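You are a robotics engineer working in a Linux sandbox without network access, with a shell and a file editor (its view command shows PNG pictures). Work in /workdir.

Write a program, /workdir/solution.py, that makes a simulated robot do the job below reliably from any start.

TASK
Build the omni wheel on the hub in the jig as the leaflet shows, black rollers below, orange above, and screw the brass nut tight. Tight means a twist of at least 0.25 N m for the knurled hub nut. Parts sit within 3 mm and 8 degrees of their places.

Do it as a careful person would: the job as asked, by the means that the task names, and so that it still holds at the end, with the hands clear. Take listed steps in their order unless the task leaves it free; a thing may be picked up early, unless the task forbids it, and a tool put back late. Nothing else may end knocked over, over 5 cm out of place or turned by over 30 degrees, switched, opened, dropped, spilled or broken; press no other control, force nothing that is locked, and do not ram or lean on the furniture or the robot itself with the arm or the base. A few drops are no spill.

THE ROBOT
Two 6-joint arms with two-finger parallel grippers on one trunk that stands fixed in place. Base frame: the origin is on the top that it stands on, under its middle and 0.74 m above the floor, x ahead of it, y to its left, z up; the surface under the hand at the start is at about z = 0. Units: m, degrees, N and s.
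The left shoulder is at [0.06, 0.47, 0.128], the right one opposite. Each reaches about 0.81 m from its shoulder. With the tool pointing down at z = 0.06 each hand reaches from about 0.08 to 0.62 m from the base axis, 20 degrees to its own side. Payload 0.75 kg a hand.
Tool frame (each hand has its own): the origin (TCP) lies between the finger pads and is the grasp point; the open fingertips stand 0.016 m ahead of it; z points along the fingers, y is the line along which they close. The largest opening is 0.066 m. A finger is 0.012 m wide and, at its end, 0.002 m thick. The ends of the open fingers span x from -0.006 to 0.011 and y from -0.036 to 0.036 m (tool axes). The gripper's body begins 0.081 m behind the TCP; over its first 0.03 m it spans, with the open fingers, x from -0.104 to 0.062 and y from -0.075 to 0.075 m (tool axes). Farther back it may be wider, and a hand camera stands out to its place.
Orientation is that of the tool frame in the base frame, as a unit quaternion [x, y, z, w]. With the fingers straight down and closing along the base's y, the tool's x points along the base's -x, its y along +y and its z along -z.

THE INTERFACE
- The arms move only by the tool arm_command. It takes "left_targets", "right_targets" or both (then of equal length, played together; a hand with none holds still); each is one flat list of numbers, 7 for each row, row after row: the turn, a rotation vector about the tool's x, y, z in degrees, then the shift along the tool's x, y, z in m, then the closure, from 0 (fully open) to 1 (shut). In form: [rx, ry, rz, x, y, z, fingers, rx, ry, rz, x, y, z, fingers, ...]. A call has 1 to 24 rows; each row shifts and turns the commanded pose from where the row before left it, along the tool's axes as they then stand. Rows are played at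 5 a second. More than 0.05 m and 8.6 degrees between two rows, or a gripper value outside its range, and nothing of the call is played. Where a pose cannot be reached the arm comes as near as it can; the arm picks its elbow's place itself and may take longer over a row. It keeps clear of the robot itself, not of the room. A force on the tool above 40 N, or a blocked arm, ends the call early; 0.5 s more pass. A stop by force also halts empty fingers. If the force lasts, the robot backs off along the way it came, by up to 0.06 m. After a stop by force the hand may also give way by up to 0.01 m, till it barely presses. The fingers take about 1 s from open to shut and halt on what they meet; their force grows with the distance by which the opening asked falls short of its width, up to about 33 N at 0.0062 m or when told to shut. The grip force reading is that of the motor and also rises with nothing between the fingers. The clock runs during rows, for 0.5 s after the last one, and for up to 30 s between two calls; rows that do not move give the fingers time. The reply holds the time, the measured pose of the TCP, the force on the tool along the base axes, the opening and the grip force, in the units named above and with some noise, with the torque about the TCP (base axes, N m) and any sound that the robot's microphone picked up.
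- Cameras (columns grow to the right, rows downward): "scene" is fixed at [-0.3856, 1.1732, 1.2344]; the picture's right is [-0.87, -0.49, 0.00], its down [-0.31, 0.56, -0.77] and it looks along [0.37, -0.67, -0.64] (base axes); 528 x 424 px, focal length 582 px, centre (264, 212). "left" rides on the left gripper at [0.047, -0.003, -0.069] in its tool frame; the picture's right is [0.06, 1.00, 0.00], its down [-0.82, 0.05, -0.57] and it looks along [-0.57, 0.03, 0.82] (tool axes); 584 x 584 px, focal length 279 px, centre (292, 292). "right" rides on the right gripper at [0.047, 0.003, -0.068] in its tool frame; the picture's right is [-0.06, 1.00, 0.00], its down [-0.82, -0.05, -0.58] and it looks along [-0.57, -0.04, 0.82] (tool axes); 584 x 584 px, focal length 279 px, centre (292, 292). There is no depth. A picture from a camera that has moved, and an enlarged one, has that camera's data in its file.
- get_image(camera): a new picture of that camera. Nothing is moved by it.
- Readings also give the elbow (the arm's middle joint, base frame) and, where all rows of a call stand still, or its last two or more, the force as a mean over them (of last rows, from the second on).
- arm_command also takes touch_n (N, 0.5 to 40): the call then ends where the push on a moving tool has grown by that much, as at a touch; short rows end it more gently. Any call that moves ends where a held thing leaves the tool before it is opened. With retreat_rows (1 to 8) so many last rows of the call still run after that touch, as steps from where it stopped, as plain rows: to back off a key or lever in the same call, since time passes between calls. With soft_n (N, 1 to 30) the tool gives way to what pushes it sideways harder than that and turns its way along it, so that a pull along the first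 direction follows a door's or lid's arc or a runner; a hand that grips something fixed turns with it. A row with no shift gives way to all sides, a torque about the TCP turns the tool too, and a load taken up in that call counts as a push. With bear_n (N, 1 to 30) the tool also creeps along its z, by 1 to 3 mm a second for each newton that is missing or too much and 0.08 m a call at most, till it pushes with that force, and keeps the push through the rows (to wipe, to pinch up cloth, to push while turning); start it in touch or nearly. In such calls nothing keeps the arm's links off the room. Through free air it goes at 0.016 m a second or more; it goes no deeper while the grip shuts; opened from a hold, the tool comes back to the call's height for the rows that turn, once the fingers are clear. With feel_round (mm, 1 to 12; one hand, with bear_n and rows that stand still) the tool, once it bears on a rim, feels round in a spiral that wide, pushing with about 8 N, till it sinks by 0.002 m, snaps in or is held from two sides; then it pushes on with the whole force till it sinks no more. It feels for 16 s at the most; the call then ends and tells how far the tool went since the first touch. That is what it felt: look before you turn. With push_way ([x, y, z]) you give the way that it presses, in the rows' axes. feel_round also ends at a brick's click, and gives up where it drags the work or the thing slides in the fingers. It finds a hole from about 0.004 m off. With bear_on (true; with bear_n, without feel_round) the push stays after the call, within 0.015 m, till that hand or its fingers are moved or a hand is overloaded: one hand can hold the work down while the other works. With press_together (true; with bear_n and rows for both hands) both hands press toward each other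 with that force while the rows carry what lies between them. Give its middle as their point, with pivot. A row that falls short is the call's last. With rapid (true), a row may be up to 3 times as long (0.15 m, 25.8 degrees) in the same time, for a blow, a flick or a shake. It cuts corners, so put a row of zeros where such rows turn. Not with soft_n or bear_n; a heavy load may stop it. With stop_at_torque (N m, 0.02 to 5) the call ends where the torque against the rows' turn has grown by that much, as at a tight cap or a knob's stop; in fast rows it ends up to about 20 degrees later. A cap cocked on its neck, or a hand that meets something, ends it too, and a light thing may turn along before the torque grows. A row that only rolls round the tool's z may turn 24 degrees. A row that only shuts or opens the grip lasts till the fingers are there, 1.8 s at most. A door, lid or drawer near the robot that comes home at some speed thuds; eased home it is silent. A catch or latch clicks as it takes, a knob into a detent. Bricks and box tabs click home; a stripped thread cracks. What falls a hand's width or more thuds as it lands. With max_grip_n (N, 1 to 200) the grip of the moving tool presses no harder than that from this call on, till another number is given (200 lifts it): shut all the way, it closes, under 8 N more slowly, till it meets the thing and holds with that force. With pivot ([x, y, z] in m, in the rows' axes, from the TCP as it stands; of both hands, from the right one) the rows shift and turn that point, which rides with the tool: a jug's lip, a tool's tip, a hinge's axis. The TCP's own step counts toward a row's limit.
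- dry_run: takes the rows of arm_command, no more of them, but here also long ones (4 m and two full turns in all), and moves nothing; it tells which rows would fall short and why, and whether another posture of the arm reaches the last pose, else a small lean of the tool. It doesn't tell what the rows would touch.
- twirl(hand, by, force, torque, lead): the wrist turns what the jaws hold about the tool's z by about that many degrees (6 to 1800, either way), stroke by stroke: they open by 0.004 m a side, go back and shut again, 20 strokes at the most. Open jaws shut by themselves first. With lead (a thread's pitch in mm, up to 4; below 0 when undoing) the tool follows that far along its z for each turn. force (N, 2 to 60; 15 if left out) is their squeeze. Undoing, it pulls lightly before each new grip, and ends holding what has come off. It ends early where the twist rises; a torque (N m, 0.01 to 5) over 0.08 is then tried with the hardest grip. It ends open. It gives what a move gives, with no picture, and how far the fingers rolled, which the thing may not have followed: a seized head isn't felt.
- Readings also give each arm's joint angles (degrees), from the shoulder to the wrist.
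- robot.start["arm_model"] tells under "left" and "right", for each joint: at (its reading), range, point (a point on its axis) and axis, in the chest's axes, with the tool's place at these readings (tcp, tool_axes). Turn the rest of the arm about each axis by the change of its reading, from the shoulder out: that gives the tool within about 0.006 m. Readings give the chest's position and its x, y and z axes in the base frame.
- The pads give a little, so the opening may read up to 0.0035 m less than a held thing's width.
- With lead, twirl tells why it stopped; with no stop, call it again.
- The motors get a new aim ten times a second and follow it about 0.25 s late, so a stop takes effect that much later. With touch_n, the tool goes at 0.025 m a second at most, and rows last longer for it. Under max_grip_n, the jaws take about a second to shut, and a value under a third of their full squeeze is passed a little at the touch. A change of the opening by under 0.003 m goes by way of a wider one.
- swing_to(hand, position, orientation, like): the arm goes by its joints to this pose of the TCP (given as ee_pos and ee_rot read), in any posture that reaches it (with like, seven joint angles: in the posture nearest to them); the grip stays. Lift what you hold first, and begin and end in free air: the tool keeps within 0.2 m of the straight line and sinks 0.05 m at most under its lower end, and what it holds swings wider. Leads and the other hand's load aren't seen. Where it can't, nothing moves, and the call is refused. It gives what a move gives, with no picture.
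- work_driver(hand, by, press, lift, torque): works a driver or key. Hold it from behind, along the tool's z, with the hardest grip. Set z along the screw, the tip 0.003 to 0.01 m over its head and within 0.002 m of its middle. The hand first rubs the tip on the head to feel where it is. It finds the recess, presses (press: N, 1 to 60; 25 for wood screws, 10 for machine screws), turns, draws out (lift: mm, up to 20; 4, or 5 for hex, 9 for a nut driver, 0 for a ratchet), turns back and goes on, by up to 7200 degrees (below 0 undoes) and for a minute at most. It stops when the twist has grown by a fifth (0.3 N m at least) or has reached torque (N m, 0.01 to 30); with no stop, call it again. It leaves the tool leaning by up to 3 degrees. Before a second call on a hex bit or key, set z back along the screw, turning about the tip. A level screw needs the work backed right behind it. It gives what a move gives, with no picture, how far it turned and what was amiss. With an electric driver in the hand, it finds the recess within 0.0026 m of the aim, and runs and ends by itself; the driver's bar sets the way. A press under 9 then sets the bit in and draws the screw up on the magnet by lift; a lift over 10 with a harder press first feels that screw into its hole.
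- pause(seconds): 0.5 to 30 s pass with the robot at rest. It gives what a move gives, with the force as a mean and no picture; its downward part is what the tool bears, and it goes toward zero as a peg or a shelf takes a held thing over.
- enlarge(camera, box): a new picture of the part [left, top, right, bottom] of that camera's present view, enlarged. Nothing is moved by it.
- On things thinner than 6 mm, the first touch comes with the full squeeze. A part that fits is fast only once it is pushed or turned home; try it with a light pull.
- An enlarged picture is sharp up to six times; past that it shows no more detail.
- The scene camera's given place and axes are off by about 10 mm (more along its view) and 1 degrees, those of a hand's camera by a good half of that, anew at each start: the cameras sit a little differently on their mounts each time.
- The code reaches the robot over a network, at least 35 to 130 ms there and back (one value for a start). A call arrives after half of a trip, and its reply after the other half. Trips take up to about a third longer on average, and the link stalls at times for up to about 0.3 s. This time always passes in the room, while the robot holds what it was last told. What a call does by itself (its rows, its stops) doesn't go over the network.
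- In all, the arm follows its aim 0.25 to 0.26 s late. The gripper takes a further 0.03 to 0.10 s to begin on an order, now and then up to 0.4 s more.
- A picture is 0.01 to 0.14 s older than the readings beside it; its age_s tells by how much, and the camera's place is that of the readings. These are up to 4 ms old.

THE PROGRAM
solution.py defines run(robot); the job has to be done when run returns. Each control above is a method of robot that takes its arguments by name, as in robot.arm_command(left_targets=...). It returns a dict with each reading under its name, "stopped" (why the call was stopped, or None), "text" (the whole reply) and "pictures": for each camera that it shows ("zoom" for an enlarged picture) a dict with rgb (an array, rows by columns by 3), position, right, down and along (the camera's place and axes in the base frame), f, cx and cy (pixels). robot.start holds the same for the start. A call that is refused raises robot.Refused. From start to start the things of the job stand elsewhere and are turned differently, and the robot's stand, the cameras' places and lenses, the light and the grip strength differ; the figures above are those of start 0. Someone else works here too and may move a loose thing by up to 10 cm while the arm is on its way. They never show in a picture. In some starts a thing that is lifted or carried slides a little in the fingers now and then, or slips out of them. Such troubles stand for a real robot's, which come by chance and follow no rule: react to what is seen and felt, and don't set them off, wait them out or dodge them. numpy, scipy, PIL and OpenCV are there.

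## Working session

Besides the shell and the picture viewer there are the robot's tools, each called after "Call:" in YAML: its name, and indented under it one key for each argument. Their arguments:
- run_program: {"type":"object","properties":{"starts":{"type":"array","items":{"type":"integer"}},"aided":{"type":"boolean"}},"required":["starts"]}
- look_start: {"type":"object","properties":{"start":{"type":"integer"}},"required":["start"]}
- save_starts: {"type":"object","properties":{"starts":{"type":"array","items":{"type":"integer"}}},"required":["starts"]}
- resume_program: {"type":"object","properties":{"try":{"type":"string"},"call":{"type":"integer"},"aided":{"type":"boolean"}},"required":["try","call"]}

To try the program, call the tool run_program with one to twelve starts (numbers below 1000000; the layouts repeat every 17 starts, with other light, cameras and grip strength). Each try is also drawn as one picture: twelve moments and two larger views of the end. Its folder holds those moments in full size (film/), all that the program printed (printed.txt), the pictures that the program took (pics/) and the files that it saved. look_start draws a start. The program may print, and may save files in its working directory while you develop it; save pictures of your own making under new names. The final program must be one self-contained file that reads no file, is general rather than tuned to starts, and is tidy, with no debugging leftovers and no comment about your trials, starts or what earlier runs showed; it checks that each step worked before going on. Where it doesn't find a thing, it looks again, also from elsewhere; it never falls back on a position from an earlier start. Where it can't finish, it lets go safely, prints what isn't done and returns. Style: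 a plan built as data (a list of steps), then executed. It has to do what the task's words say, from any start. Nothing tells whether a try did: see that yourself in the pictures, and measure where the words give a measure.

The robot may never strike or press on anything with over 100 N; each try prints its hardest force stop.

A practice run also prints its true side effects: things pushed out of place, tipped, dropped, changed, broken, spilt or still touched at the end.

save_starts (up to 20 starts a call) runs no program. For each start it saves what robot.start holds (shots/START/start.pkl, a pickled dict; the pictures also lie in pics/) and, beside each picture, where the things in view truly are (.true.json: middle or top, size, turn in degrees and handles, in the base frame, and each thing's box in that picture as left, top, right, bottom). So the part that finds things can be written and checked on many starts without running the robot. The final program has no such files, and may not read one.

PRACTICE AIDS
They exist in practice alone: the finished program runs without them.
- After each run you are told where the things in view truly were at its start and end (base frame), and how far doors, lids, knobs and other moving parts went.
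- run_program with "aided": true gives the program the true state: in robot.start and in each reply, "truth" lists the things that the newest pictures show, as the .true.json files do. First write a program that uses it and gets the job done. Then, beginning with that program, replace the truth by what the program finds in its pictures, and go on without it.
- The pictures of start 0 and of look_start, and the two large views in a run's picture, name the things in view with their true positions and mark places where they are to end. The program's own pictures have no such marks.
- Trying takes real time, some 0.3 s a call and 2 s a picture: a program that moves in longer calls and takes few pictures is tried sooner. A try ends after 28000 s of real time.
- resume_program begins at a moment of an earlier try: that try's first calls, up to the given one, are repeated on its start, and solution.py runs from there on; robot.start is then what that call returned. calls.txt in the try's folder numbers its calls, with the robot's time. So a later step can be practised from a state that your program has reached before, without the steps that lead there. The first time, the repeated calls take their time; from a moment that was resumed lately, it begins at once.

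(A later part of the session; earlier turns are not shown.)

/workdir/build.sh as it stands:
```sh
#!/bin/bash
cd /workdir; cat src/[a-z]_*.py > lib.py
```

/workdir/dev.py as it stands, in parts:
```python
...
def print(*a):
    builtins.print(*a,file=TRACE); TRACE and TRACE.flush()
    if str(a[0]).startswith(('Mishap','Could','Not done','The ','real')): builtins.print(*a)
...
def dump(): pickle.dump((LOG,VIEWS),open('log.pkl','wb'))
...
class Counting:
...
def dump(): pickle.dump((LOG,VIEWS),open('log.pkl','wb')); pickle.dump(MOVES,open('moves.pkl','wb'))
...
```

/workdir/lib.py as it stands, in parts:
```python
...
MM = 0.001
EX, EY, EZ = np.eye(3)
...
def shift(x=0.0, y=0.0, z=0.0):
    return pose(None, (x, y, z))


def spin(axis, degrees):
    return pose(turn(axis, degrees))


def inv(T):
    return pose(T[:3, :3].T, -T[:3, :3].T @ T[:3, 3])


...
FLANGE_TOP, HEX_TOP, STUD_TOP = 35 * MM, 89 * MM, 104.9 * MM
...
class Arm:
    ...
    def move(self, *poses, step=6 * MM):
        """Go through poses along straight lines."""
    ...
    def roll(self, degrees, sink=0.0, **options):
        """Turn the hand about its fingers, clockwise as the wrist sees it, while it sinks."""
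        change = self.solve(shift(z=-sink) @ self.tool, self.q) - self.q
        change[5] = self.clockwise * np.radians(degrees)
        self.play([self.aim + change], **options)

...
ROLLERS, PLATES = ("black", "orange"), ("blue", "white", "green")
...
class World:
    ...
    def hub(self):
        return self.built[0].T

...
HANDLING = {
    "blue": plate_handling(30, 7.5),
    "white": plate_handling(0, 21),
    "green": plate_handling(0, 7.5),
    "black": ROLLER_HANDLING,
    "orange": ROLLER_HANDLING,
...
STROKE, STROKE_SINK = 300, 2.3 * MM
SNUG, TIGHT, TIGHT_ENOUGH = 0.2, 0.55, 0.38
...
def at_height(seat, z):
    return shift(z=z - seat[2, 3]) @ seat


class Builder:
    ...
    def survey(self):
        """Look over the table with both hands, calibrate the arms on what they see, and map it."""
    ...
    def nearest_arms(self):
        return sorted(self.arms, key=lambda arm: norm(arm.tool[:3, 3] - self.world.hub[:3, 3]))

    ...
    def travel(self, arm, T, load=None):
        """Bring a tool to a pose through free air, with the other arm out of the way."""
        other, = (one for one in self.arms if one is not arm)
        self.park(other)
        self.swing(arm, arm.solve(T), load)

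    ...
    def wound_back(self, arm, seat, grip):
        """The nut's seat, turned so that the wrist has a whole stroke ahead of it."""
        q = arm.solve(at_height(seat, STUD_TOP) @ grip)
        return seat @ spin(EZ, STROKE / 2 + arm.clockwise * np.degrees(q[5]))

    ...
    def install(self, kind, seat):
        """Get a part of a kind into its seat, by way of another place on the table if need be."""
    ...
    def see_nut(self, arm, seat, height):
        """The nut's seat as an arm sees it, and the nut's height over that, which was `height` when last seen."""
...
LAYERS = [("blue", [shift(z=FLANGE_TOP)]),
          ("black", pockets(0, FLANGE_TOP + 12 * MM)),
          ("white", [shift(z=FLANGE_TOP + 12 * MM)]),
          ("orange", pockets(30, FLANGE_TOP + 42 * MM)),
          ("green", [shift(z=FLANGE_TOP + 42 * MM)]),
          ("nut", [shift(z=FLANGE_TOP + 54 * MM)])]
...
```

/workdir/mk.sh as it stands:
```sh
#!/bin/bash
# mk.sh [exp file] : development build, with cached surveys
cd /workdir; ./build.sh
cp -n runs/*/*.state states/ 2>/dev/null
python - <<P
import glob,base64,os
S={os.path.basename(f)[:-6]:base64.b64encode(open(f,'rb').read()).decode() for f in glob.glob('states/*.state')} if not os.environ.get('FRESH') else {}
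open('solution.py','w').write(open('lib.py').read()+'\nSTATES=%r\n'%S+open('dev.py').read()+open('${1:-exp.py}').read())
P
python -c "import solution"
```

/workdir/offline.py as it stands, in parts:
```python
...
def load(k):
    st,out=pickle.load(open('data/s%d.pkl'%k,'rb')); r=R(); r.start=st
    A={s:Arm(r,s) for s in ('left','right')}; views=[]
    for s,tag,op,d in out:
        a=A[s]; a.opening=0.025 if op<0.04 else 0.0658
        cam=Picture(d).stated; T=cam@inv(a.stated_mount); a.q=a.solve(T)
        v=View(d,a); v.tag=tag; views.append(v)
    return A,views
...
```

Call:
run_program:
  starts: [0,2,5,6]

```text
start 0: the program ran to its end; ended at 699 s after 346 calls; force stops 0; side effects: none; picture: runs/022_start0/film.png
truly, at the start (base frame, m): slotted plate middle [0.216, 0.035, 0.006], turned 178.0 degrees; middle plate middle [0.145, -0.148, 0.015], turned -167.0 degrees; cover plate middle [0.503, -0.209, 0.006], turned 76.0 degrees; wheel roller middle [0.395, 0.22, 0.013], turned -65.0 degrees; wheel roller middle [0.278, 0.254, 0.013], turned -179.0 degrees; wheel roller middle [0.536, 0.38, 0.013], turned 121.0 degrees; wheel roller middle [0.451, 0.239, 0.013], turned -84.0 degrees; wheel roller middle [0.463, 0.391, 0.013], turned -61.0 degrees; wheel roller middle [0.424, 0.139, 0.013], turned -125.0 degrees; wheel roller middle [0.224, -0.432, 0.013], turned 86.0 degrees; wheel roller middle [0.458, -0.048, 0.013], turned -33.0 degrees; wheel roller middle [0.373, -0.13, 0.013], turned -138.0 degrees; wheel roller middle [0.198, -0.298, 0.016], turned 170.0 degrees; wheel roller middle [0.442, -0.356, 0.013], turned 62.0 degrees; wheel roller middle [0.102, -0.344, 0.013], turned -47.0 degrees; knurled hub nut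 middle [0.294, 0.186, 0.007], turned -85.0 degrees
truly, at the end (base frame, m): slotted plate middle [0.33, 0.04, 0.041], turned 148.0 degrees; middle plate middle [0.33, 0.04, 0.062], turned -33.0 degrees; cover plate middle [0.33, 0.04, 0.083], turned -32.0 degrees; wheel roller middle [0.332, 0.102, 0.044], turned -2.0 degrees; wheel roller middle [0.277, 0.073, 0.044], turned 58.0 degrees; wheel roller middle [0.385, 0.069, 0.044], turned -62.0 degrees; wheel roller middle [0.275, 0.01, 0.044], turned -62.0 degrees; wheel roller middle [0.383, 0.007, 0.044], turned 58.0 degrees; wheel roller middle [0.328, -0.023, 0.044], turned -2.0 degrees; wheel roller middle [0.296, -0.013, 0.074], turned 147.0 degrees; wheel roller middle [0.393, 0.037, 0.074], turned -94.0 degrees; wheel roller middle [0.301, 0.096, 0.074], turned -153.0 degrees; wheel roller middle [0.359, -0.016, 0.074], turned 28.0 degrees; wheel roller middle [0.267, 0.043, 0.074], turned 87.0 degrees; wheel roller middle [0.365, 0.093, 0.074], turned -33.0 degrees; knurled hub nut middle [0.33, 0.04, 0.096], turned 39.0 degrees
Mishap: the orange part is not in the fingers
The nut is down and took a twist of 0.58 N m.
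The wheel is built and the nut is tight.
real 1047 s

start 2: the program ran to its end; ended at 698 s after 376 calls; force stops 0; side effects: none; picture: runs/022_start2/film.png
truly, at the start (base frame, m): slotted plate middle [0.221, 0.144, 0.006], turned -94.0 degrees; middle plate middle [0.172, -0.141, 0.015], turned 77.0 degrees; cover plate middle [0.396, -0.245, 0.006], turned -78.0 degrees; wheel roller middle [0.438, 0.349, 0.021], turned -110.0 degrees; wheel roller middle [0.186, -0.009, 0.013], turned -62.0 degrees; wheel roller middle [0.5, 0.12, 0.013], turned 86.0 degrees; wheel roller middle [0.465, 0.034, 0.013], turned 127.0 degrees; wheel roller middle [0.2, 0.313, 0.013], turned -134.0 degrees; wheel roller middle [0.401, 0.102, 0.013], turned -151.0 degrees; wheel roller middle [0.5, -0.488, 0.013], turned -38.0 degrees; wheel roller middle [0.263, -0.331, 0.013], turned 176.0 degrees; wheel roller middle [0.174, -0.289, 0.013], turned 34.0 degrees; wheel roller middle [0.587, -0.285, 0.013], turned 19.0 degrees; wheel roller middle [0.473, -0.074, 0.013], turned -179.0 degrees; wheel roller middle [0.21, -0.564, 0.013], turned -9.0 degrees; knurled hub nut middle [0.431, 0.176, 0.007], turned -60.0 degrees
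truly, at the end (base frame, m): slotted plate middle [0.33, -0.06, 0.041], turned 29.0 degrees; middle plate middle [0.33, -0.06, 0.062], turned -30.0 degrees; cover plate middle [0.33, -0.06, 0.083], turned -90.0 degrees; wheel roller middle [0.384, -0.03, 0.044], turned 119.0 degrees; wheel roller middle [0.331, 0.003, 0.044], turned -1.0 degrees; wheel roller middle [0.276, -0.028, 0.044], turned 59.0 degrees; wheel roller middle [0.275, -0.09, 0.044], turned 119.0 degrees; wheel roller middle [0.329, -0.122, 0.044], turned 179.0 degrees; wheel roller middle [0.384, -0.092, 0.044], turned 59.0 degrees; wheel roller middle [0.267, -0.059, 0.074], turned 90.0 degrees; wheel roller middle [0.361, -0.114, 0.074], turned -151.0 degrees; wheel roller middle [0.299, -0.005, 0.074], turned 29.0 degrees; wheel roller middle [0.361, -0.005, 0.074], turned -31.0 degrees; wheel roller middle [0.393, -0.06, 0.074], turned 89.0 degrees; wheel roller middle [0.297, -0.113, 0.074], turned -30.0 degrees; knurled hub nut middle [0.33, -0.06, 0.096], turned 16.0 degrees
The nut is down and took a twist of 0.55 N m.
The wheel is built and the nut is tight.
real 1026 s

start 5: the program ran to its end; ended at 1118 s after 636 calls; force stops 0; side effects: none; picture: runs/022_start5/film.png
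truly, at the start (base frame, m): slotted plate middle [0.213, 0.189, 0.006], turned -171.0 degrees; middle plate middle [0.177, -0.058, 0.015], turned 120.0 degrees; cover plate middle [0.455, -0.145, 0.006], turned -78.0 degrees; wheel roller middle [0.286, 0.546, 0.013], turned 35.0 degrees; wheel roller middle [0.524, 0.457, 0.013], turned -103.0 degrees; wheel roller middle [0.331, 0.315, 0.021], turned -17.0 degrees; wheel roller middle [0.067, 0.336, 0.013], turned 132.0 degrees; wheel roller middle [0.405, 0.23, 0.013], turned 180.0 degrees; wheel roller middle [0.385, 0.147, 0.013], turned 158.0 degrees; wheel roller middle [0.393, -0.336, 0.013], turned 112.0 degrees; wheel roller middle [0.549, -0.302, 0.013], turned -178.0 degrees; wheel roller middle [0.237, -0.385, 0.013], turned 156.0 degrees; wheel roller middle [0.201, -0.255, 0.021], turned 114.0 degrees; wheel roller middle [0.423, -0.026, 0.013], turned 15.0 degrees; wheel roller middle [0.298, -0.416, 0.013], turned -91.0 degrees; knurled hub nut middle [0.484, 0.049, 0.007], turned -158.0 degrees
truly, at the end (base frame, m): slotted plate middle [0.33, 0.04, 0.041], turned 149.0 degrees; middle plate middle [0.33, 0.04, 0.062], turned 148.0 degrees; cover plate middle [0.455, -0.145, 0.006], turned -78.0 degrees; wheel roller middle [0.275, 0.01, 0.044], turned -62.0 degrees; wheel roller middle [0.384, 0.007, 0.044], turned 59.0 degrees; wheel roller middle [0.332, 0.102, 0.044], turned -1.0 degrees; wheel roller middle [0.385, 0.071, 0.044], turned -61.0 degrees; wheel roller middle [0.329, -0.023, 0.044], turned 179.0 degrees; wheel roller middle [0.277, 0.073, 0.044], turned 58.0 degrees; wheel roller middle [0.393, 0.038, 0.074], turned 88.0 degrees; wheel roller middle [0.301, 0.095,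 0.074], turned -152.0 degrees; wheel roller middle [0.297, -0.013, 0.074], turned -32.0 degrees; wheel roller middle [0.268, 0.042, 0.074], turned 88.0 degrees; wheel roller middle [0.363, 0.093, 0.074], turned -31.0 degrees; wheel roller middle [0.36, -0.015, 0.074], turned -152.0 degrees; knurled hub nut middle [0.388, 0.239, 0.007], turned 70.0 degrees
Mishap: the wheel is not seen in its place
Mishap: the wheel is not seen in its place
Mishap: the wheel is not seen in its place
Mishap: the wheel is not seen in its place
Mishap: the wheel is not seen in its place
Mishap: the wheel is not seen in its place
Could not put in the nut (1 of 1): the nut part could not be put in.
Mishap: the wheel is not seen in its place
Mishap: the wheel is not seen in its place
Mishap: the wheel is not seen in its place
Mishap: the wheel is not seen in its place
Mishap: the wheel is not seen in its place
Mishap: the wheel is not seen in its place
Could not put in the nut (1 of 1): the nut part could not be put in.
Mishap: the wheel is not seen in its place
Mishap: the wheel is not seen in its place
Mishap: the wheel is not seen in its place
Mishap: the wheel is not seen in its place
Mishap: the wheel is not seen in its place
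Mishap: the wheel is not seen in its place
Could not put in the nut (1 of 1): the nut part could not be put in.
Not done: put in the nut (1 of 1); screw the nut tight.
real 1555 s

start 6: the program ran to its end; ended at 800 s after 420 calls; force stops 0; side effects: none; picture: runs/022_start6/film.png
truly, at the start (base frame, m): slotted plate middle [0.378, 0.181, 0.006], turned -105.0 degrees; middle plate middle [0.164, -0.149, 0.015], turned -122.0 degrees; cover plate middle [0.524, -0.272, 0.006], turned 80.0 degrees; wheel roller middle [0.262, 0.466, 0.013], turned -78.0 degrees; wheel roller middle [0.176, 0.003, 0.013], turned 10.0 degrees; wheel roller middle [0.475, 0.309, 0.013], turned -158.0 degrees; wheel roller middle [0.07, 0.248, 0.013], turned -85.0 degrees; wheel roller middle [0.236, 0.346, 0.021], turned -39.0 degrees; wheel roller middle [0.492, 0.409, 0.013], turned -14.0 degrees; wheel roller middle [0.312, -0.178, 0.013], turned 99.0 degrees; wheel roller middle [0.091, -0.317, 0.013], turned -98.0 degrees; wheel roller middle [0.396, -0.17, 0.013], turned 128.0 degrees; wheel roller middle [0.334, -0.473, 0.013], turned -141.0 degrees; wheel roller middle [0.36, -0.067, 0.018], turned 8.0 degrees; wheel roller middle [0.336, -0.257, 0.013], turned -167.0 degrees; knurled hub nut middle [0.469, 0.038, 0.007], turned -133.0 degrees
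truly, at the end (base frame, m): slotted plate middle [0.33, -0.01, 0.041], turned 88.0 degrees; middle plate middle [0.33, -0.01, 0.062], turned 148.0 degrees; cover plate middle [0.33, -0.01, 0.083], turned 88.0 degrees; wheel roller middle [0.275, -0.04, 0.044], turned -63.0 degrees; wheel roller middle [0.327, -0.072, 0.044], turned -2.0 degrees; wheel roller middle [0.383, -0.044, 0.044], turned -122.0 degrees; wheel roller middle [0.333, 0.052, 0.044], turned -2.0 degrees; wheel roller middle [0.386, 0.019, 0.044], turned -62.0 degrees; wheel roller middle [0.277, 0.024, 0.044], turned -122.0 degrees; wheel roller middle [0.393, -0.012, 0.074], turned 88.0 degrees; wheel roller middle [0.267, -0.009, 0.074], turned -92.0 degrees; wheel roller middle [0.363, 0.043, 0.074], turned -32.0 degrees; wheel roller middle [0.359, -0.066, 0.074], turned -152.0 degrees; wheel roller middle [0.301, 0.045, 0.074], turned 28.0 degrees; wheel roller middle [0.296, -0.063, 0.074], turned 148.0 degrees; knurled hub nut middle [0.33, -0.01, 0.096], turned 162.0 degrees
The nut is down and took a twist of 0.50 N m.
The wheel is built and the nut is tight.
real 1179 s
```

```bash
cd /workdir; grep -v '^    [mP] ' runs/022_start5/trace.txt | cut -c1-200 | sed -n 1,62p; for k in 0 2 6; do echo == $k; grep -A40 'SEAT nut' runs/022_start$k/trace.txt | cut -c1-160; done
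```

```text
survey 143s [326.4  39.3   0. ] [1, 1, 1, 6, 6, 1] [ 0.  -0.4  0.1] [-0.   0.4 -0.5]
SEAT blue left cost 6 from [211.6 187.7  -0.1] lean 8/8 v24 call 54 t145
   judge v29 blue [-0.   0.2  0.4  0.   0.1 -0.3] 0.81 0.81 0.63 OK
SEAT black left cost 2 from [333.  318.3  18.1] lean 4/0 v30 call 75 t197
   judge v34 black [ 0.1 -0.2  0.2  0.  -0.1  0.3] 0.76 0.76 0.84 OK
SEAT black left cost 2 from [384.5 145.4  11.7] lean 0/0 v35 call 90 t222
   judge v38 black [-0.5  0.2  0.6  0.   0.1  0.2] 0.87 0.87 0.88 OK
SEAT black left cost 1 from [285.8 544.   11.7] lean 1/0 v39 call 105 t249
   judge v42 black [ 0.1  0.3  0.1 -0.   0.  -0.6] 0.83 0.83 0.86 OK
SEAT black left cost 3 from [404.4 229.3  12.5] lean 0/0 v43 call 119 t281
   judge v46 black [ 0.3  0.4  0.3 -0.   0.1  0.3] 0.80 0.79 0.86 OK
SEAT black left cost 5 from [523.2 453.6  14.2] lean 6/0 v47 call 134 t306
   judge v50 black [ 1.  -0.3  0.1 -0.  -0.1  0. ] 0.76 0.76 0.82 OK
SEAT black left cost 19 from [ 65.  335.   11.7] lean 23/25 v51 call 150 t338
   judge v54 black [0.9 0.1 0.8 0.  0.  1.1] 0.78 0.77 0.82 OK
   judge v55 black [-0.6 -0.1  1.9 -0.2  0.3 -0. ] 0.68 0.69 0.80 OK
   judge v55 black [-0.4  0.4 -0.  -0.  -0.4  0.3] 0.72 0.75 0.79 OK
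   judge v55 black [ 0.9  0.1 -0.7 -0.2 -0.4 -0. ] 0.86 0.88 0.79 OK
   judge v55 black [ 0.6 -0.  -0.1 -0.2 -0.1  0.7] 0.84 0.85 0.79 OK
   judge v55 black [ 1.   0.   0.1 -0.  -0.1 -0.3] 0.72 0.74 0.80 OK
   judge v55 black [0.9 0.1 0.6 0.2 0.1 1.1] 0.74 0.76 0.80 OK
SEAT white left cost 5 from [174.8 -58.    0.4] lean 8/8 v56 call 168 t377
   judge v61 white [ 0.6 -0.1  1.1 -0.1 -0.4 -0.3] 0.81 0.81 0.65 OK
SEAT orange right cost 11 from [ 542.  -302.5   14.1] lean 14/16 v62 call 189 t419
   judge v65 orange [ 0.1  0.2  0.7  0.  -0.   0.1] 0.82 0.83 0.88 OK
SEAT orange right cost 2 from [ 199.3 -254.1   18.6] lean 0/0 v66 call 204 t459
   judge v69 orange [-0.1 -0.3  0.6  0.  -0.  -0.4] 0.84 0.83 0.87 OK
SEAT orange right cost 4 from [ 232.4 -385.4   13.1] lean 1/0 v70 call 217 t503
   judge v74 orange [-0.4 -0.4  0.8  0.   0.1 -0.3] 0.84 0.83 0.89 OK
SEAT orange right cost 3 from [ 294.3 -415.5   11.7] lean 1/0 v75 call 232 t554
   judge v78 orange [0.4 0.1 0.8 0.  0.2 0.2] 0.82 0.82 0.90 OK
SEAT orange right cost 11 from [ 388.5 -336.6   12.1] lean 12/16 v79 call 245 t591
   judge v84 orange [ 0.2 -0.4  1.  -0.   0.2  0.1] 0.85 0.85 0.91 OK
RELAY orange right cost 16 from [423.2 -27.8  11.7] lean 10/8 v85 call 262 t652
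SEAT orange left cost 1 from [132.   24.   12.7] lean 0/0 v87 call 275 t688
   judge v90 orange [-0.7 -0.3  0.8  0.   0.1  0.8] 0.73 0.74 0.87 OK
   judge v91 orange [ 0.3 -0.1  1.3  0.1  0.6  0. ] 0.66 0.77 0.81 OK
   judge v91 orange [ 0.3 -0.5  0.5  0.2 -0.2  0.1] 0.85 0.85 0.80 OK
   judge v91 orange [-0.4 -0.3 -0.1  0.1 -0.   0.3] 0.84 0.85 0.79 OK
   judge v91 orange [0.6 0.7 0.7 0.1 0.  0.4] 0.77 0.79 0.80 OK
   judge v91 orange [ 1.2  0.2  0.7  0.2 -0.3  0.5] 0.68 0.68 0.80 OK
   judge v91 orange [-1.3 -0.3  1.2 -0.1  0.3  0.8] 0.72 0.72 0.81 OK
   judge v92 green [ -0.   -0.1 -10.9  -0.1   0.1  -1.4] 0.25 0.64 0.65 OK
RELAY nut left cost 18 from [480.9  48.9  -0.9] lean 10/10 v93 call 296 t759
SEAT nut left cost 0 from [384. 240.   0.] lean 0/0 v95 call 309 t798
Mishap: the wheel is not seen in its place
SEAT nut left cost 15 from [384.2 239.4   0.8] lean 0/0 v98 call 325 t839
Mishap: the wheel is not seen in its place
SEAT nut left cost 30 from [385. 239.   1.] lean 0/0 v101 call 340 t882
Mishap: the wheel is not seen in its place
RELAY nut left cost 20 from [385.4 238.9   0.9] lean 10/10 v104 call 355 t921
SEAT nut left cost 0 from [384. 240.   0.] lean 0/0 v106 call 365 t942
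Mishap: the wheel is not seen in its place
SEAT nut left cost 15 from [384.4 239.7   0.9] lean 0/0 v109 call 381 t979
Mishap: the wheel is not seen in its place
SEAT nut left cost 30 from [385.  239.8   0.9] lean 0/0 v112 call 396 t1018
Mishap: the wheel is not seen in its place
Could not put in the nut (1 of 1): the nut part could not be put in.
RELAY nut left cost 20 from [386.5 240.    0.8] lean 10/10 v115 call 411 t1055
SEAT nut left cost 0 from [384. 240.   0.] lean 0/0 v117 call 421 t1082
Mishap: the wheel is not seen in its place
SEAT nut left cost 15 from [384.5 240.1   0.9] lean 1/0 v120 call 437 t1121
== 0
SEAT nut left cost 5 from [296.4 186.4   0.1] lean 0/0 v78 call 282 t737
    m v81 (-2.2 1.1 39.2) 1.0deg s0.83/0.87 Fz-6 [-1.9 -0.1 -0.2 -0.2  0.8 -0. ]
    m v82 (0.4 -0.8 23.2) 0.4deg s0.73/0.85 Fz-0 [-2.1 -0.1  0.1 -0.   0.7  0. ]
     roll 300 q6 -150 T 0.09 [6.5, -10.6, 8.2] 0.0414
   judge v83 nut [ 0.1  0.3  7.9  0.1 -0.3 -0.2] 0.76 0.77 0.87 OK
   nut v84 h7.9 s0.71/0.89
     roll 300 q6 -149 T 0.04 [-2.3, 4.1, 0.3] 0.0411
   nut v85 h5.8 s0.76/0.89
     roll 300 q6 -150 T 0.08 [-9.2, 13.2, 0.3] 0.0408
   nut v86 h3.6 s0.74/0.90
     roll 300 q6 -151 T 0.01 [-1.1, 2.4, -1.1] 0.0408
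   nut v87 h1.8 s0.73/0.89
  HEARD call 336 [('stopped in row 18 (left hand)', 'the torque grew by the amount asked; the commanded pose is now the measured one')]
     roll 300 q6 -125 T -0.12 [6.9, -10.8, 4.3] 0.0399
     roll 1.6 q6 -125 T 0.13 [6.0, -10.6, 5.1] 0.0399
     roll 1.6 q6 -126 T 0.19 [5.3, -8.2, 4.5] 0.0399
     roll 1.6 q6 -126 T 0.39 [6.1, -10.9, 5.0] 0.0399
     roll 1.6 q6 -127 T 0.51 [-5.9, 7.4, -0.3] 0.0399
     roll 1.6 q6 -128 T 0.58 [-3.4, 2.3, -0.4] 0.0399
  HEARD call 342 [('left hand out of reach, approached as far as the arm can', "row 1 (row 1: the arm can't take that pose from this posture; short by 0.0 m and
   nut v88 h-0.2 s0.76/0.89
The nut is down and took a twist of 0.58 N m.
The wheel is built and the nut is tight.
real 1047 s
== 2
SEAT nut right cost 0 from [132.  24.   0.] lean 0/0 v76 call 290 t702
    m v77 (0.4 -0.7 37.3) 0.7deg s0.76/0.85 Fz2 [-0.8 -0.1 -2.  -0.7 -0.4 -0. ]
    m v78 (0.0 -0.3 21.9) 0.5deg s0.69/0.85 Fz-4 [-0.8 -0.  -1.8 -0.4 -0.7 -0. ]
     roll 300 q6 149 T 0.02 [2.8, 3.2, 3.2] 0.0413
   judge v79 nut [-0.1  0.3  8.2  0.2  0.2  0.1] 0.64 0.65 0.88 OK
   nut v80 h8.3 s0.67/0.86
     roll 300 q6 150 T 0.02 [3.1, 2.3, 0.7] 0.0402
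   nut v81 h6.2 s0.73/0.86
     roll 300 q6 150 T 0.05 [5.4, 7.7, 4.7] 0.0401
   nut v82 h4.3 s0.73/0.86
     roll 300 q6 150 T 0.05 [-4.1, -5.4, -0.6] 0.0403
   nut v83 h2.1 s0.76/0.85
  HEARD call 339 [('stopped in row 18 (right hand)', 'the torque grew by the amount asked; the commanded pose is now the measured one')]
     roll 300 q6 115 T -0.18 [-6.4, -8.9, 0.3] 0.0406
     roll 1.6 q6 116 T 0.05 [-1.6, -2.1, -0.4] 0.0405
     roll 1.6 q6 116 T 0.17 [-0.4, -1.2, 0.5] 0.0405
     roll 1.6 q6 118 T 0.20 [-0.7, -0.7, -0.2] 0.0405
     roll 1.6 q6 119 T 0.30 [0.7, 0.1, -0.9] 0.0405
     roll 1.6 q6 120 T 0.36 [2.6, 3.6, 0.1] 0.0404
     roll 1.6 q6 123 T 0.12 [2.6, 5.1, 0.7] 0.04
     roll 1.6 q6 123 T 0.28 [-3.2, -5.4, -0.3] 0.04
     roll 1.6 q6 125 T 0.27 [-3.2, -4.3, -0.2] 0.0394
     roll 1.6 q6 127 T 0.25 [-3.4, -2.9, -0.6] 0.0392
     roll 1.6 q6 129 T 0.29 [-2.1, -0.8, -0.4] 0.0389
     roll 1.6 q6 130 T 0.29 [2.0, 3.3, -0.3] 0.0391
     roll 1.6 q6 131 T 0.31 [1.9, 5.8, -0.4] 0.0386
     roll 1.6 q6 133 T 0.36 [4.0, 6.7, 0.2] 0.0386
   nut v84 h0.6 s0.77/0.86
  HEARD call 359 [('stopped in row 3 (right hand)', 'the torque grew by the amount asked; the commanded pose is now the measured one')]
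     roll 300 q6 -145 T -0.26 [-4.9, -8.1, -0.1] 0.0399
     roll 1.6 q6 -146 T -0.02 [7.5, 9.4, 3.8] 0.0394
     roll 1.6 q6 -145 T 0.17 [-1.9, -3.8, 0.8] 0.0394
     roll 1.6 q6 -143 T 0.13 [-2.6, -4.4, -0.2] 0.0391
     roll 1.6 q6 -142 T 0.16 [-1.4, -2.1, -0.4] 0.0385
     roll 1.6 q6 -141 T 0.21 [-1.9, -5.1, -1.3] 0.0388
     roll 1.6 q6 -139 T 0.22 [3.1, 1.7, 0.0] 0.0386
     roll 1.6 q6 -138 T 0.37 [4.4, 4.0, 0.4] 0.0386
     roll 1.6 q6 -136 T 0.39 [4.8, 3.0, -0.3] 0.0386
     roll 1.6 q6 -135 T 0.41 [4.6, 2.4, -0.2] 0.0386
     roll 1.6 q6 -133 T 0.20 [5.2, 4.3, 0.9] 0.0378
     roll 1.6 q6 -132 T 0.48 [10.4, 9.7, 3.4] 0.0378
== 6
SEAT nut right cost 0 from [132.  24.   0.] lean 0/0 v100 call 331 t834
    m v102 (1.0 -0.6 39.5) 1.3deg s0.80/0.86 Fz-2 [-0.7  0.1  0.7  0.6 -1.   0. ]
    m v103 (0.9 -0.7 19.5) 0.4deg s0.69/0.89 Fz2 [-0.7  0.1  0.9  1.  -1.2 -0. ]
     roll 300 q6 149 T 0.02 [8.4, 13.9, 8.0] 0.0412
   judge v104 nut [-0.   0.4  8.  -0.1  0.1  1. ] 0.68 0.68 0.89 OK
   nut v105 h7.6 s0.68/0.88
     roll 300 q6 150 T 0.06 [8.2, 14.2, 9.3] 0.0416
   nut v106 h5.6 s0.66/0.87
     roll 300 q6 151 T 0.06 [2.2, 3.1, 1.3] 0.0416
   nut v107 h3.6 s0.68/0.86
     roll 300 q6 151 T 0.05 [0.3, 0.3, 0.1] 0.0414
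   nut v108 h1.7 s0.71/0.87
  HEARD call 382 [('stopped in row 18 (right hand)', 'the torque grew by the amount asked; the commanded pose is now the measured one')]
     roll 300 q6 121 T -0.05 [-4.7, -10.2, 0.5] 0.0406
     roll 1.6 q6 121 T 0.11 [5.7, 9.4, 4.0] 0.0406
     roll 1.6 q6 123 T 0.22 [2.9, 4.4, 1.9] 0.0406
     roll 1.6 q6 123 T 0.35 [3.8, 5.2, 1.2] 0.0406
     roll 1.6 q6 125 T 0.25 [5.4, 11.0, 4.3] 0.0407
     roll 1.6 q6 127 T 0.35 [-6.8, -14.4, -1.1] 0.0404
     roll 1.6 q6 130 T 0.12 [0.5, 1.5, -0.8] 0.0404
     roll 1.6 q6 131 T 0.23 [2.7, 4.2, -0.3] 0.0398
     roll 1.6 q6 132 T 0.23 [1.5, 1.5, 0.1] 0.0397
     roll 1.6 q6 134 T 0.14 [10.2, 18.3, 4.0] 0.0398
     roll 1.6 q6 135 T 0.28 [-2.7, -5.8, -0.1] 0.0389
     roll 1.6 q6 137 T 0.20 [12.2, 22.7, 5.1] 0.0389
     roll 1.6 q6 138 T 0.36 [-0.4, -1.9, 0.3] 0.0392
     roll 1.6 q6 139 T 0.36 [-0.1, -1.4, 0.6] 0.0387
   nut v109 h0.3 s0.70/0.87
  HEARD call 402 [('stopped in row 3 (right hand)', 'the torque grew by the amount asked; the commanded pose is now the measured one')]
     roll 300 q6 -146 T -0.03 [-4.4, -10.4, 0.2] 0.0404
     roll 1.6 q6 -146 T 0.18 [-9.2, -15.1, -1.3] 0.0405
     roll 1.6 q6 -146 T 0.37 [3.4, 3.5, 1.0] 0.0405
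     roll 1.6 q6 -145 T 0.50 [1.1, 0.5, 0.2] 0.0405
     roll 1.6 q6 -143 T 0.45 [4.6, 7.0, 2.4] 0.0404
     roll 1.6 q6 -141 T 0.42 [10.3, 16.3, 6.4] 0.0406
     roll 1.6 q6 -140 T 0.48 [0.0, -3.1, 0.2] 0.0412
     roll 1.6 q6 -138 T 0.49 [-7.1, -12.9, -1.1] 0.0411
     roll 1.6 q6 -137 T 0.46 [-6.7, -14.3, -1.9] 0.0411
     roll 1.6 q6 -135 T 0.46 [3.2, 4.2, -0.4] 0.0417
     roll 1.6 q6 -134 T 0.47 [-1.6, -6.2, 0.2] 0.0417
     roll 1.6 q6 -130 T 0.10 [10.0, 15.9, 4.5] 0.0411
```

View /workdir/runs/022_start0/film.png

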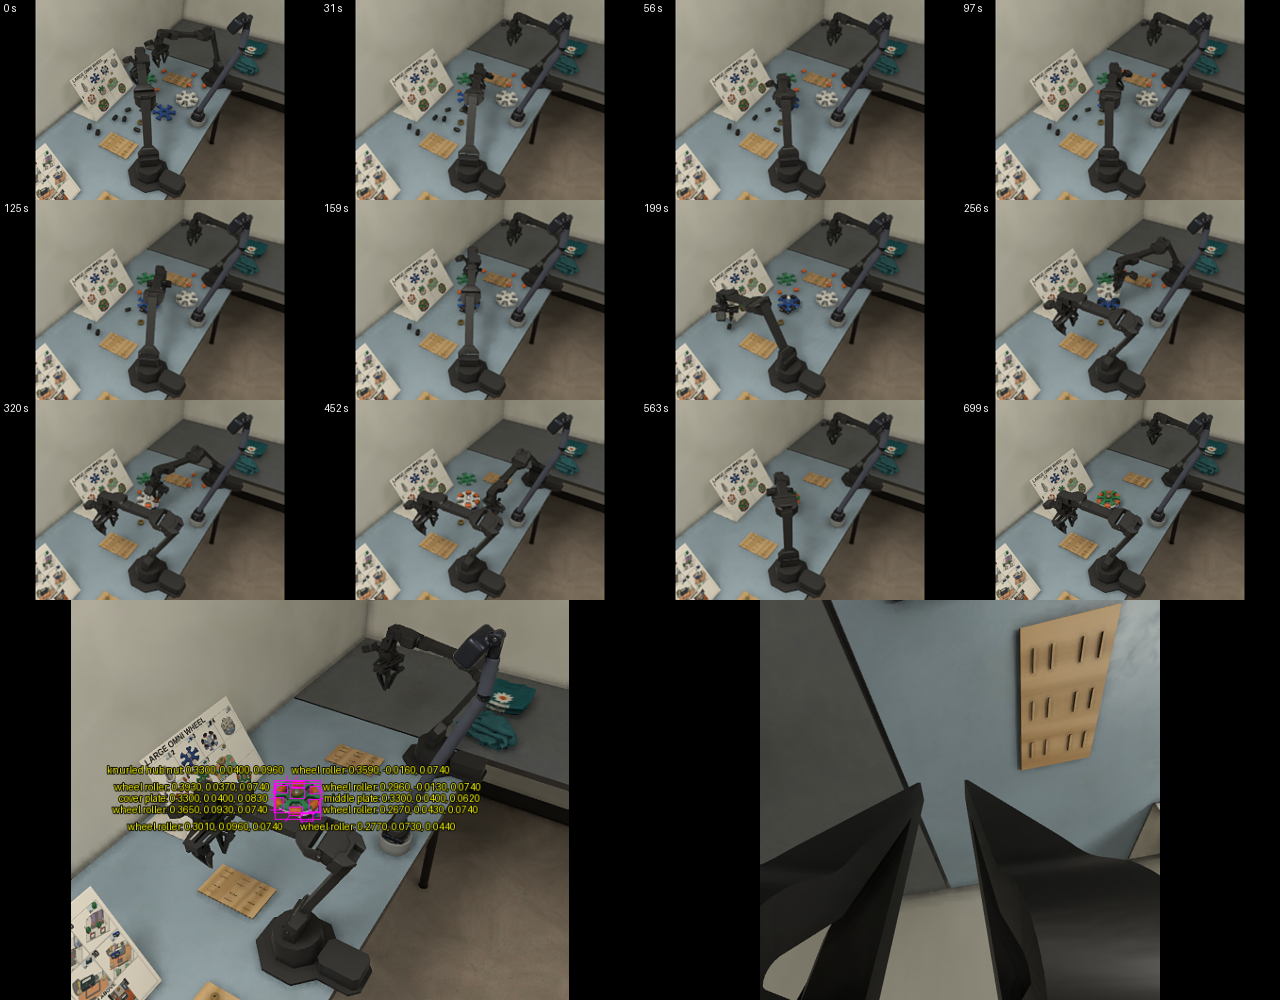

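```bash
cd /workdir; python - <<'E'
import json,glob
f=glob.glob('shots/0/pics/*left*.true.json')[0]; d=json.load(open(f)); print(type(d)); print([x for x in (d if isinstance(d,list) else d.get('things',d)) if 'nut' in str(x)])
E
tail -12 runs/022_start2/trace.txt | cut -c1-200; grep "out of reach" runs/022*/trace.txt | cut -c1-400; cp -n runs/*/*.state states/; ls states
```

```text
<class 'dict'>
[{'name': 'knurled hub nut', 'centre': [0.294, 0.186, 0.007], 'size': [0.042, 0.042, 0.014], 'yaw': -85.0, 'tilt': 0, 'foot_top_z': [0.0, 0.014], 'box': [338, 92, 383, 142]}]
     roll 1.6 q6 -139 T 0.22 [3.1, 1.7, 0.0] 0.0386
     roll 1.6 q6 -138 T 0.37 [4.4, 4.0, 0.4] 0.0386
     roll 1.6 q6 -136 T 0.39 [4.8, 3.0, -0.3] 0.0386
     roll 1.6 q6 -135 T 0.41 [4.6, 2.4, -0.2] 0.0386
     roll 1.6 q6 -133 T 0.20 [5.2, 4.3, 0.9] 0.0378
     roll 1.6 q6 -132 T 0.48 [10.4, 9.7, 3.4] 0.0378
     roll 1.6 q6 -131 T 0.55 [10.2, 11.4, 3.2] 0.0378
  HEARD call 372 [('right hand out of reach, approached as far as the arm can', "row 1 (row 1: the arm can't take that pose from this posture; short by 0.0 m and 3.0 degrees)")]
   nut v85 h0.4 s0.79/0.87
The nut is down and took a twist of 0.55 N m.
The wheel is built and the nut is tight.
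real 1026 s
runs/022_start0/trace.txt:  HEARD call 221 [('right hand out of reach, approached as far as the arm can', "row 8 (row 8: the arm would meet the robot's body; short by 0.005 m and 0.0 degrees)")]
runs/022_start0/trace.txt:  HEARD call 342 [('left hand out of reach, approached as far as the arm can', "row 1 (row 1: the arm can't take that pose from this posture; short by 0.0 m and 3.0 degrees)")]
runs/022_start2/trace.txt:  HEARD call 372 [('right hand out of reach, approached as far as the arm can', "row 1 (row 1: the arm can't take that pose from this posture; short by 0.0 m and 3.0 degrees)")]
k238147556.state
k355735856.state
k569064512.state
k682456250.state
k702583599.state
k917236377.state
```

```bash
cd /workdir; cat > exp_nut.py <<'E'

def truth_nut(b,arm):
    r=b.robot.get_image(camera=arm.side)
    t=r['truth']; t=t if isinstance(t,list) else t.get('things',t)
    g=lambda n:[x for x in t if n in x['name']]
    return [(x['yaw'],x['centre'][2]) for x in g('nut')],[x['yaw'] for x in g('cover')]
def rd(b,arm,tag):
    r=arm.reply; s=arm.side
    off=(inv(arm.tool)@b.seen)[:3,3]*1000
    print(tag,'q6 %.1f lag %.1f Tz %.2f open %.1f gf %.1f'%(arm.clockwise*np.degrees(arm.q[5]),arm.clockwise*np.degrees(arm.aim[5]-arm.q[5]),arm.torque[2],arm.opening*1000,r[s+'_gripper_force']),'F',np.array(r[s+'_contact_force'])@arm.tool[:3,:3],'off',off,truth_nut(b,arm))
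def run(robot):
  try:
    b=Builder(Counting(robot)); b.survey(); w=b.world
    for kind,seats in LAYERS:
        if kind not in ROLLERS: b.install(kind,seats[0])
    seat=LAYERS[-1][1][0]
    grip,opening=HANDLING['nut'].grips[0][1],HANDLING['nut'].width+12*MM
    arm,height=b.nearest_arms()[0],10*MM
    seat=b.wound_back(arm,w.hub@seat,grip); above=at_height(seat,STUD_TOP+32*MM)@grip
    def regrip(dx,turned=0):
        nonlocal height
        b.travel(arm,above@spin(EZ,turned)); arm.grip(opening)
        seen,height=b.see_nut(arm,seat,height); b.seen=seen
        tool=shift(z=max(height,0.5*MM))@seen@grip@spin(EZ,turned)@shift(-dx*MM)
        arm.move(shift(z=12*MM)@tool,tool); rd(b,arm,'down'); arm.grip(0.0); rd(b,arm,'shut')
    def release():
        arm.grip(opening); rd(b,arm,'open'); arm.move(at_height(arm.tool,above[2,3]),step=10*MM)
    for n in range(8):
        regrip(0)
        try: arm.roll(STROKE,STROKE_SINK,stop_at_torque=SNUG)
        except Stopped: break
        release()
    rd(b,arm,'snug')
    for k in range(8):
        arm.roll(1.6); rd(b,arm,'A')
        if arm.torque[2]>0.55: break
    release(); regrip(3.5,60)
    for k in range(12):
        arm.roll(1.6); rd(b,arm,'B')
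        if arm.torque[2]>0.7: break
    release(); regrip(3.5,120)
    for k in range(10):
        arm.roll(-1.2); rd(b,arm,'C')
    release()
  finally: dump()
E
./mk.sh exp_nut.py
```

```text
(no output)
```

Call:
run_program:
  starts: [0,2,5,6]
  aided: true

```text
start 0: the program ran to its end; ended at 332 s after 219 calls; force stops 0; side effects: none; picture: runs/023_start0/film.png
truly, at the start (base frame, m): slotted plate middle [0.216, 0.035, 0.006], turned 178.0 degrees; middle plate middle [0.145, -0.148, 0.015], turned -167.0 degrees; cover plate middle [0.503, -0.209, 0.006], turned 76.0 degrees; wheel roller middle [0.395, 0.22, 0.013], turned -65.0 degrees; wheel roller middle [0.278, 0.254, 0.013], turned -179.0 degrees; wheel roller middle [0.536, 0.38, 0.013], turned 121.0 degrees; wheel roller middle [0.451, 0.239, 0.013], turned -84.0 degrees; wheel roller middle [0.463, 0.391, 0.013], turned -61.0 degrees; wheel roller middle [0.424, 0.139, 0.013], turned -125.0 degrees; wheel roller middle [0.224, -0.432, 0.013], turned 86.0 degrees; wheel roller middle [0.458, -0.048, 0.013], turned -33.0 degrees; wheel roller middle [0.373, -0.13, 0.013], turned -138.0 degrees; wheel roller middle [0.198, -0.298, 0.016], turned 170.0 degrees; wheel roller middle [0.442, -0.356, 0.013], turned 62.0 degrees; wheel roller middle [0.102, -0.344, 0.013], turned -47.0 degrees; knurled hub nut middle [0.294, 0.186, 0.007], turned -85.0 degrees
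truly, at the end (base frame, m): slotted plate middle [0.33, 0.04, 0.041], turned 151.0 degrees; middle plate middle [0.33, 0.04, 0.062], turned -29.0 degrees; cover plate middle [0.33, 0.04, 0.083], turned -29.0 degrees; wheel roller middle [0.395, 0.22, 0.013], turned -65.0 degrees; wheel roller middle [0.278, 0.254, 0.013], turned -179.0 degrees; wheel roller middle [0.536, 0.38, 0.013], turned 121.0 degrees; wheel roller middle [0.451, 0.239, 0.013], turned -84.0 degrees; wheel roller middle [0.463, 0.391, 0.013], turned -61.0 degrees; wheel roller middle [0.424, 0.139, 0.013], turned -125.0 degrees; wheel roller middle [0.224, -0.432, 0.013], turned 86.0 degrees; wheel roller middle [0.458, -0.048, 0.013], turned -33.0 degrees; wheel roller middle [0.198, -0.298, 0.016], turned 170.0 degrees; wheel roller middle [0.442, -0.356, 0.013], turned 62.0 degrees; wheel roller middle [0.102, -0.344, 0.013], turned -47.0 degrees; knurled hub nut middle [0.33, 0.04, 0.096], turned -94.0 degrees; hex hub middle [0.33, 0.04, 0.057], turned -88.0 degrees

start 2: the program ran to its end; ended at 309 s after 226 calls; force stops 0; side effects: none; picture: runs/023_start2/film.png
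truly, at the start (base frame, m): slotted plate middle [0.221, 0.144, 0.006], turned -94.0 degrees; middle plate middle [0.172, -0.141, 0.015], turned 77.0 degrees; cover plate middle [0.396, -0.245, 0.006], turned -78.0 degrees; wheel roller middle [0.438, 0.349, 0.021], turned -110.0 degrees; wheel roller middle [0.186, -0.009, 0.013], turned -62.0 degrees; wheel roller middle [0.5, 0.12, 0.013], turned 86.0 degrees; wheel roller middle [0.465, 0.034, 0.013], turned 127.0 degrees; wheel roller middle [0.2, 0.313, 0.013], turned -134.0 degrees; wheel roller middle [0.401, 0.102, 0.013], turned -151.0 degrees; wheel roller middle [0.5, -0.488, 0.013], turned -38.0 degrees; wheel roller middle [0.263, -0.331, 0.013], turned 176.0 degrees; wheel roller middle [0.174, -0.289, 0.013], turned 34.0 degrees; wheel roller middle [0.587, -0.285, 0.013], turned 19.0 degrees; wheel roller middle [0.473, -0.074, 0.013], turned -179.0 degrees; wheel roller middle [0.21, -0.564, 0.013], turned -9.0 degrees; knurled hub nut middle [0.431, 0.176, 0.007], turned -60.0 degrees
truly, at the end (base frame, m): slotted plate middle [0.33, -0.06, 0.041], turned 32.0 degrees; middle plate middle [0.33, -0.06, 0.062], turned -28.0 degrees; cover plate middle [0.33, -0.06, 0.083], turned -88.0 degrees; wheel roller middle [0.438, 0.349, 0.021], turned -110.0 degrees; wheel roller middle [0.186, -0.009, 0.013], turned -62.0 degrees; wheel roller middle [0.5, 0.12, 0.013], turned 86.0 degrees; wheel roller middle [0.465, 0.034, 0.013], turned 127.0 degrees; wheel roller middle [0.2, 0.313, 0.013], turned -134.0 degrees; wheel roller middle [0.401, 0.102, 0.013], turned -151.0 degrees; wheel roller middle [0.5, -0.488, 0.013], turned -38.0 degrees; wheel roller middle [0.263, -0.331, 0.013],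 turned 176.0 degrees; wheel roller middle [0.174, -0.289, 0.013], turned 34.0 degrees; wheel roller middle [0.473, -0.074, 0.013], turned -179.0 degrees; wheel roller middle [0.21, -0.564, 0.013], turned -9.0 degrees; knurled hub nut middle [0.33, -0.06, 0.096], turned 35.0 degrees; hex hub middle [0.33, -0.06, 0.057], turned -88.0 degrees

start 5: the program crashed; ended at 250 s after 156 calls; force stops 0; side effects: none; picture: runs/023_start5/film.png
truly, at the start (base frame, m): slotted plate middle [0.213, 0.189, 0.006], turned -171.0 degrees; middle plate middle [0.177, -0.058, 0.015], turned 120.0 degrees; cover plate middle [0.455, -0.145, 0.006], turned -78.0 degrees; wheel roller middle [0.286, 0.546, 0.013], turned 35.0 degrees; wheel roller middle [0.524, 0.457, 0.013], turned -103.0 degrees; wheel roller middle [0.331, 0.315, 0.021], turned -17.0 degrees; wheel roller middle [0.067, 0.336, 0.013], turned 132.0 degrees; wheel roller middle [0.405, 0.23, 0.013], turned 180.0 degrees; wheel roller middle [0.385, 0.147, 0.013], turned 158.0 degrees; wheel roller middle [0.393, -0.336, 0.013], turned 112.0 degrees; wheel roller middle [0.549, -0.302, 0.013], turned -178.0 degrees; wheel roller middle [0.237, -0.385, 0.013], turned 156.0 degrees; wheel roller middle [0.201, -0.255, 0.021], turned 114.0 degrees; wheel roller middle [0.423, -0.026, 0.013], turned 15.0 degrees; wheel roller middle [0.298, -0.416, 0.013], turned -91.0 degrees; knurled hub nut middle [0.484, 0.049, 0.007], turned -158.0 degrees
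truly, at the end (base frame, m): slotted plate middle [0.33, 0.04, 0.041], turned 150.0 degrees; middle plate middle [0.33, 0.04, 0.062], turned 150.0 degrees; cover plate middle [0.455, -0.145, 0.006], turned -78.0 degrees; wheel roller middle [0.286, 0.546, 0.013], turned 35.0 degrees; wheel roller middle [0.524, 0.457, 0.013], turned -103.0 degrees; wheel roller middle [0.331, 0.315, 0.021], turned -17.0 degrees; wheel roller middle [0.067, 0.336, 0.013], turned 132.0 degrees; wheel roller middle [0.405, 0.23, 0.013], turned 180.0 degrees; wheel roller middle [0.393, -0.336, 0.013], turned 112.0 degrees; wheel roller middle [0.549, -0.302, 0.013], turned -178.0 degrees; wheel roller middle [0.237, -0.385, 0.013], turned 156.0 degrees; wheel roller middle [0.201, -0.255, 0.021], turned 114.0 degrees; wheel roller middle [0.423, -0.026, 0.013], turned 15.0 degrees; wheel roller middle [0.298, -0.416, 0.013], turned -91.0 degrees; knurled hub nut middle [0.441, 0.585, 0.007], turned 122.0 degrees; roller board middle [0.31, 0.368, 0.006], turned -103.0 degrees
Mishap: the wheel is not seen in its place
Mishap: the wheel is not seen in its place
Mishap: the wheel is not seen in its place
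Mishap: the wheel is not seen in its place
Mishap: the wheel is not seen in its place
Mishap: the wheel is not seen in its place
Traceback (most recent call last):
  File "solution.py", line 2026, in run
    if kind not in ROLLERS: b.install(kind,seats[0])
                            ~~~~~~~~~^^^^^^^^^^^^^^^
  File "solution.py", line 1805, in install
    raise Trouble("the %s part could not be put in" % kind)
<run_path>.Trouble: the nut part could not be put in

start 6: the program ran to its end; ended at 327 s after 227 calls; force stops 0; side effects: none; picture: runs/023_start6/film.png
truly, at the start (base frame, m): slotted plate middle [0.378, 0.181, 0.006], turned -105.0 degrees; middle plate middle [0.164, -0.149, 0.015], turned -122.0 degrees; cover plate middle [0.524, -0.272, 0.006], turned 80.0 degrees; wheel roller middle [0.262, 0.466, 0.013], turned -78.0 degrees; wheel roller middle [0.176, 0.003, 0.013], turned 10.0 degrees; wheel roller middle [0.475, 0.309, 0.013], turned -158.0 degrees; wheel roller middle [0.07, 0.248, 0.013], turned -85.0 degrees; wheel roller middle [0.236, 0.346, 0.021], turned -39.0 degrees; wheel roller middle [0.492, 0.409, 0.013], turned -14.0 degrees; wheel roller middle [0.312, -0.178, 0.013], turned 99.0 degrees; wheel roller middle [0.091, -0.317, 0.013], turned -98.0 degrees; wheel roller middle [0.396, -0.17, 0.013], turned 128.0 degrees; wheel roller middle [0.334, -0.473, 0.013], turned -141.0 degrees; wheel roller middle [0.36, -0.067, 0.018], turned 8.0 degrees; wheel roller middle [0.336, -0.257, 0.013], turned -167.0 degrees; knurled hub nut middle [0.469, 0.038, 0.007], turned -133.0 degrees
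truly, at the end (base frame, m): slotted plate middle [0.33, -0.01, 0.041], turned 91.0 degrees; middle plate middle [0.33, -0.01, 0.062], turned 151.0 degrees; cover plate middle [0.33, -0.01, 0.083], turned 92.0 degrees; wheel roller middle [0.262, 0.466, 0.013], turned -78.0 degrees; wheel roller middle [0.176, 0.003, 0.013], turned 10.0 degrees; wheel roller middle [0.236, 0.346, 0.021], turned -39.0 degrees; wheel roller middle [0.312, -0.178, 0.013], turned 99.0 degrees; wheel roller middle [0.091, -0.317, 0.013], turned -98.0 degrees; wheel roller middle [0.334, -0.473, 0.013], turned -141.0 degrees; wheel roller middle [0.36, -0.067, 0.018], turned 8.0 degrees; wheel roller middle [0.336, -0.257, 0.013], turned -167.0 degrees; knurled hub nut middle [0.33, -0.01, 0.096], turned 156.0 degrees; hex hub middle [0.33, -0.01, 0.057], turned -88.0 degrees; roller board middle [0.305, 0.35, 0.006], turned -90.0 degrees; thumb nut middle [0.15, 0.644, 0.015], turned -90.0 degrees; leaflet middle [0.634, 0.07, 0.133], turned -90.0 degrees
```

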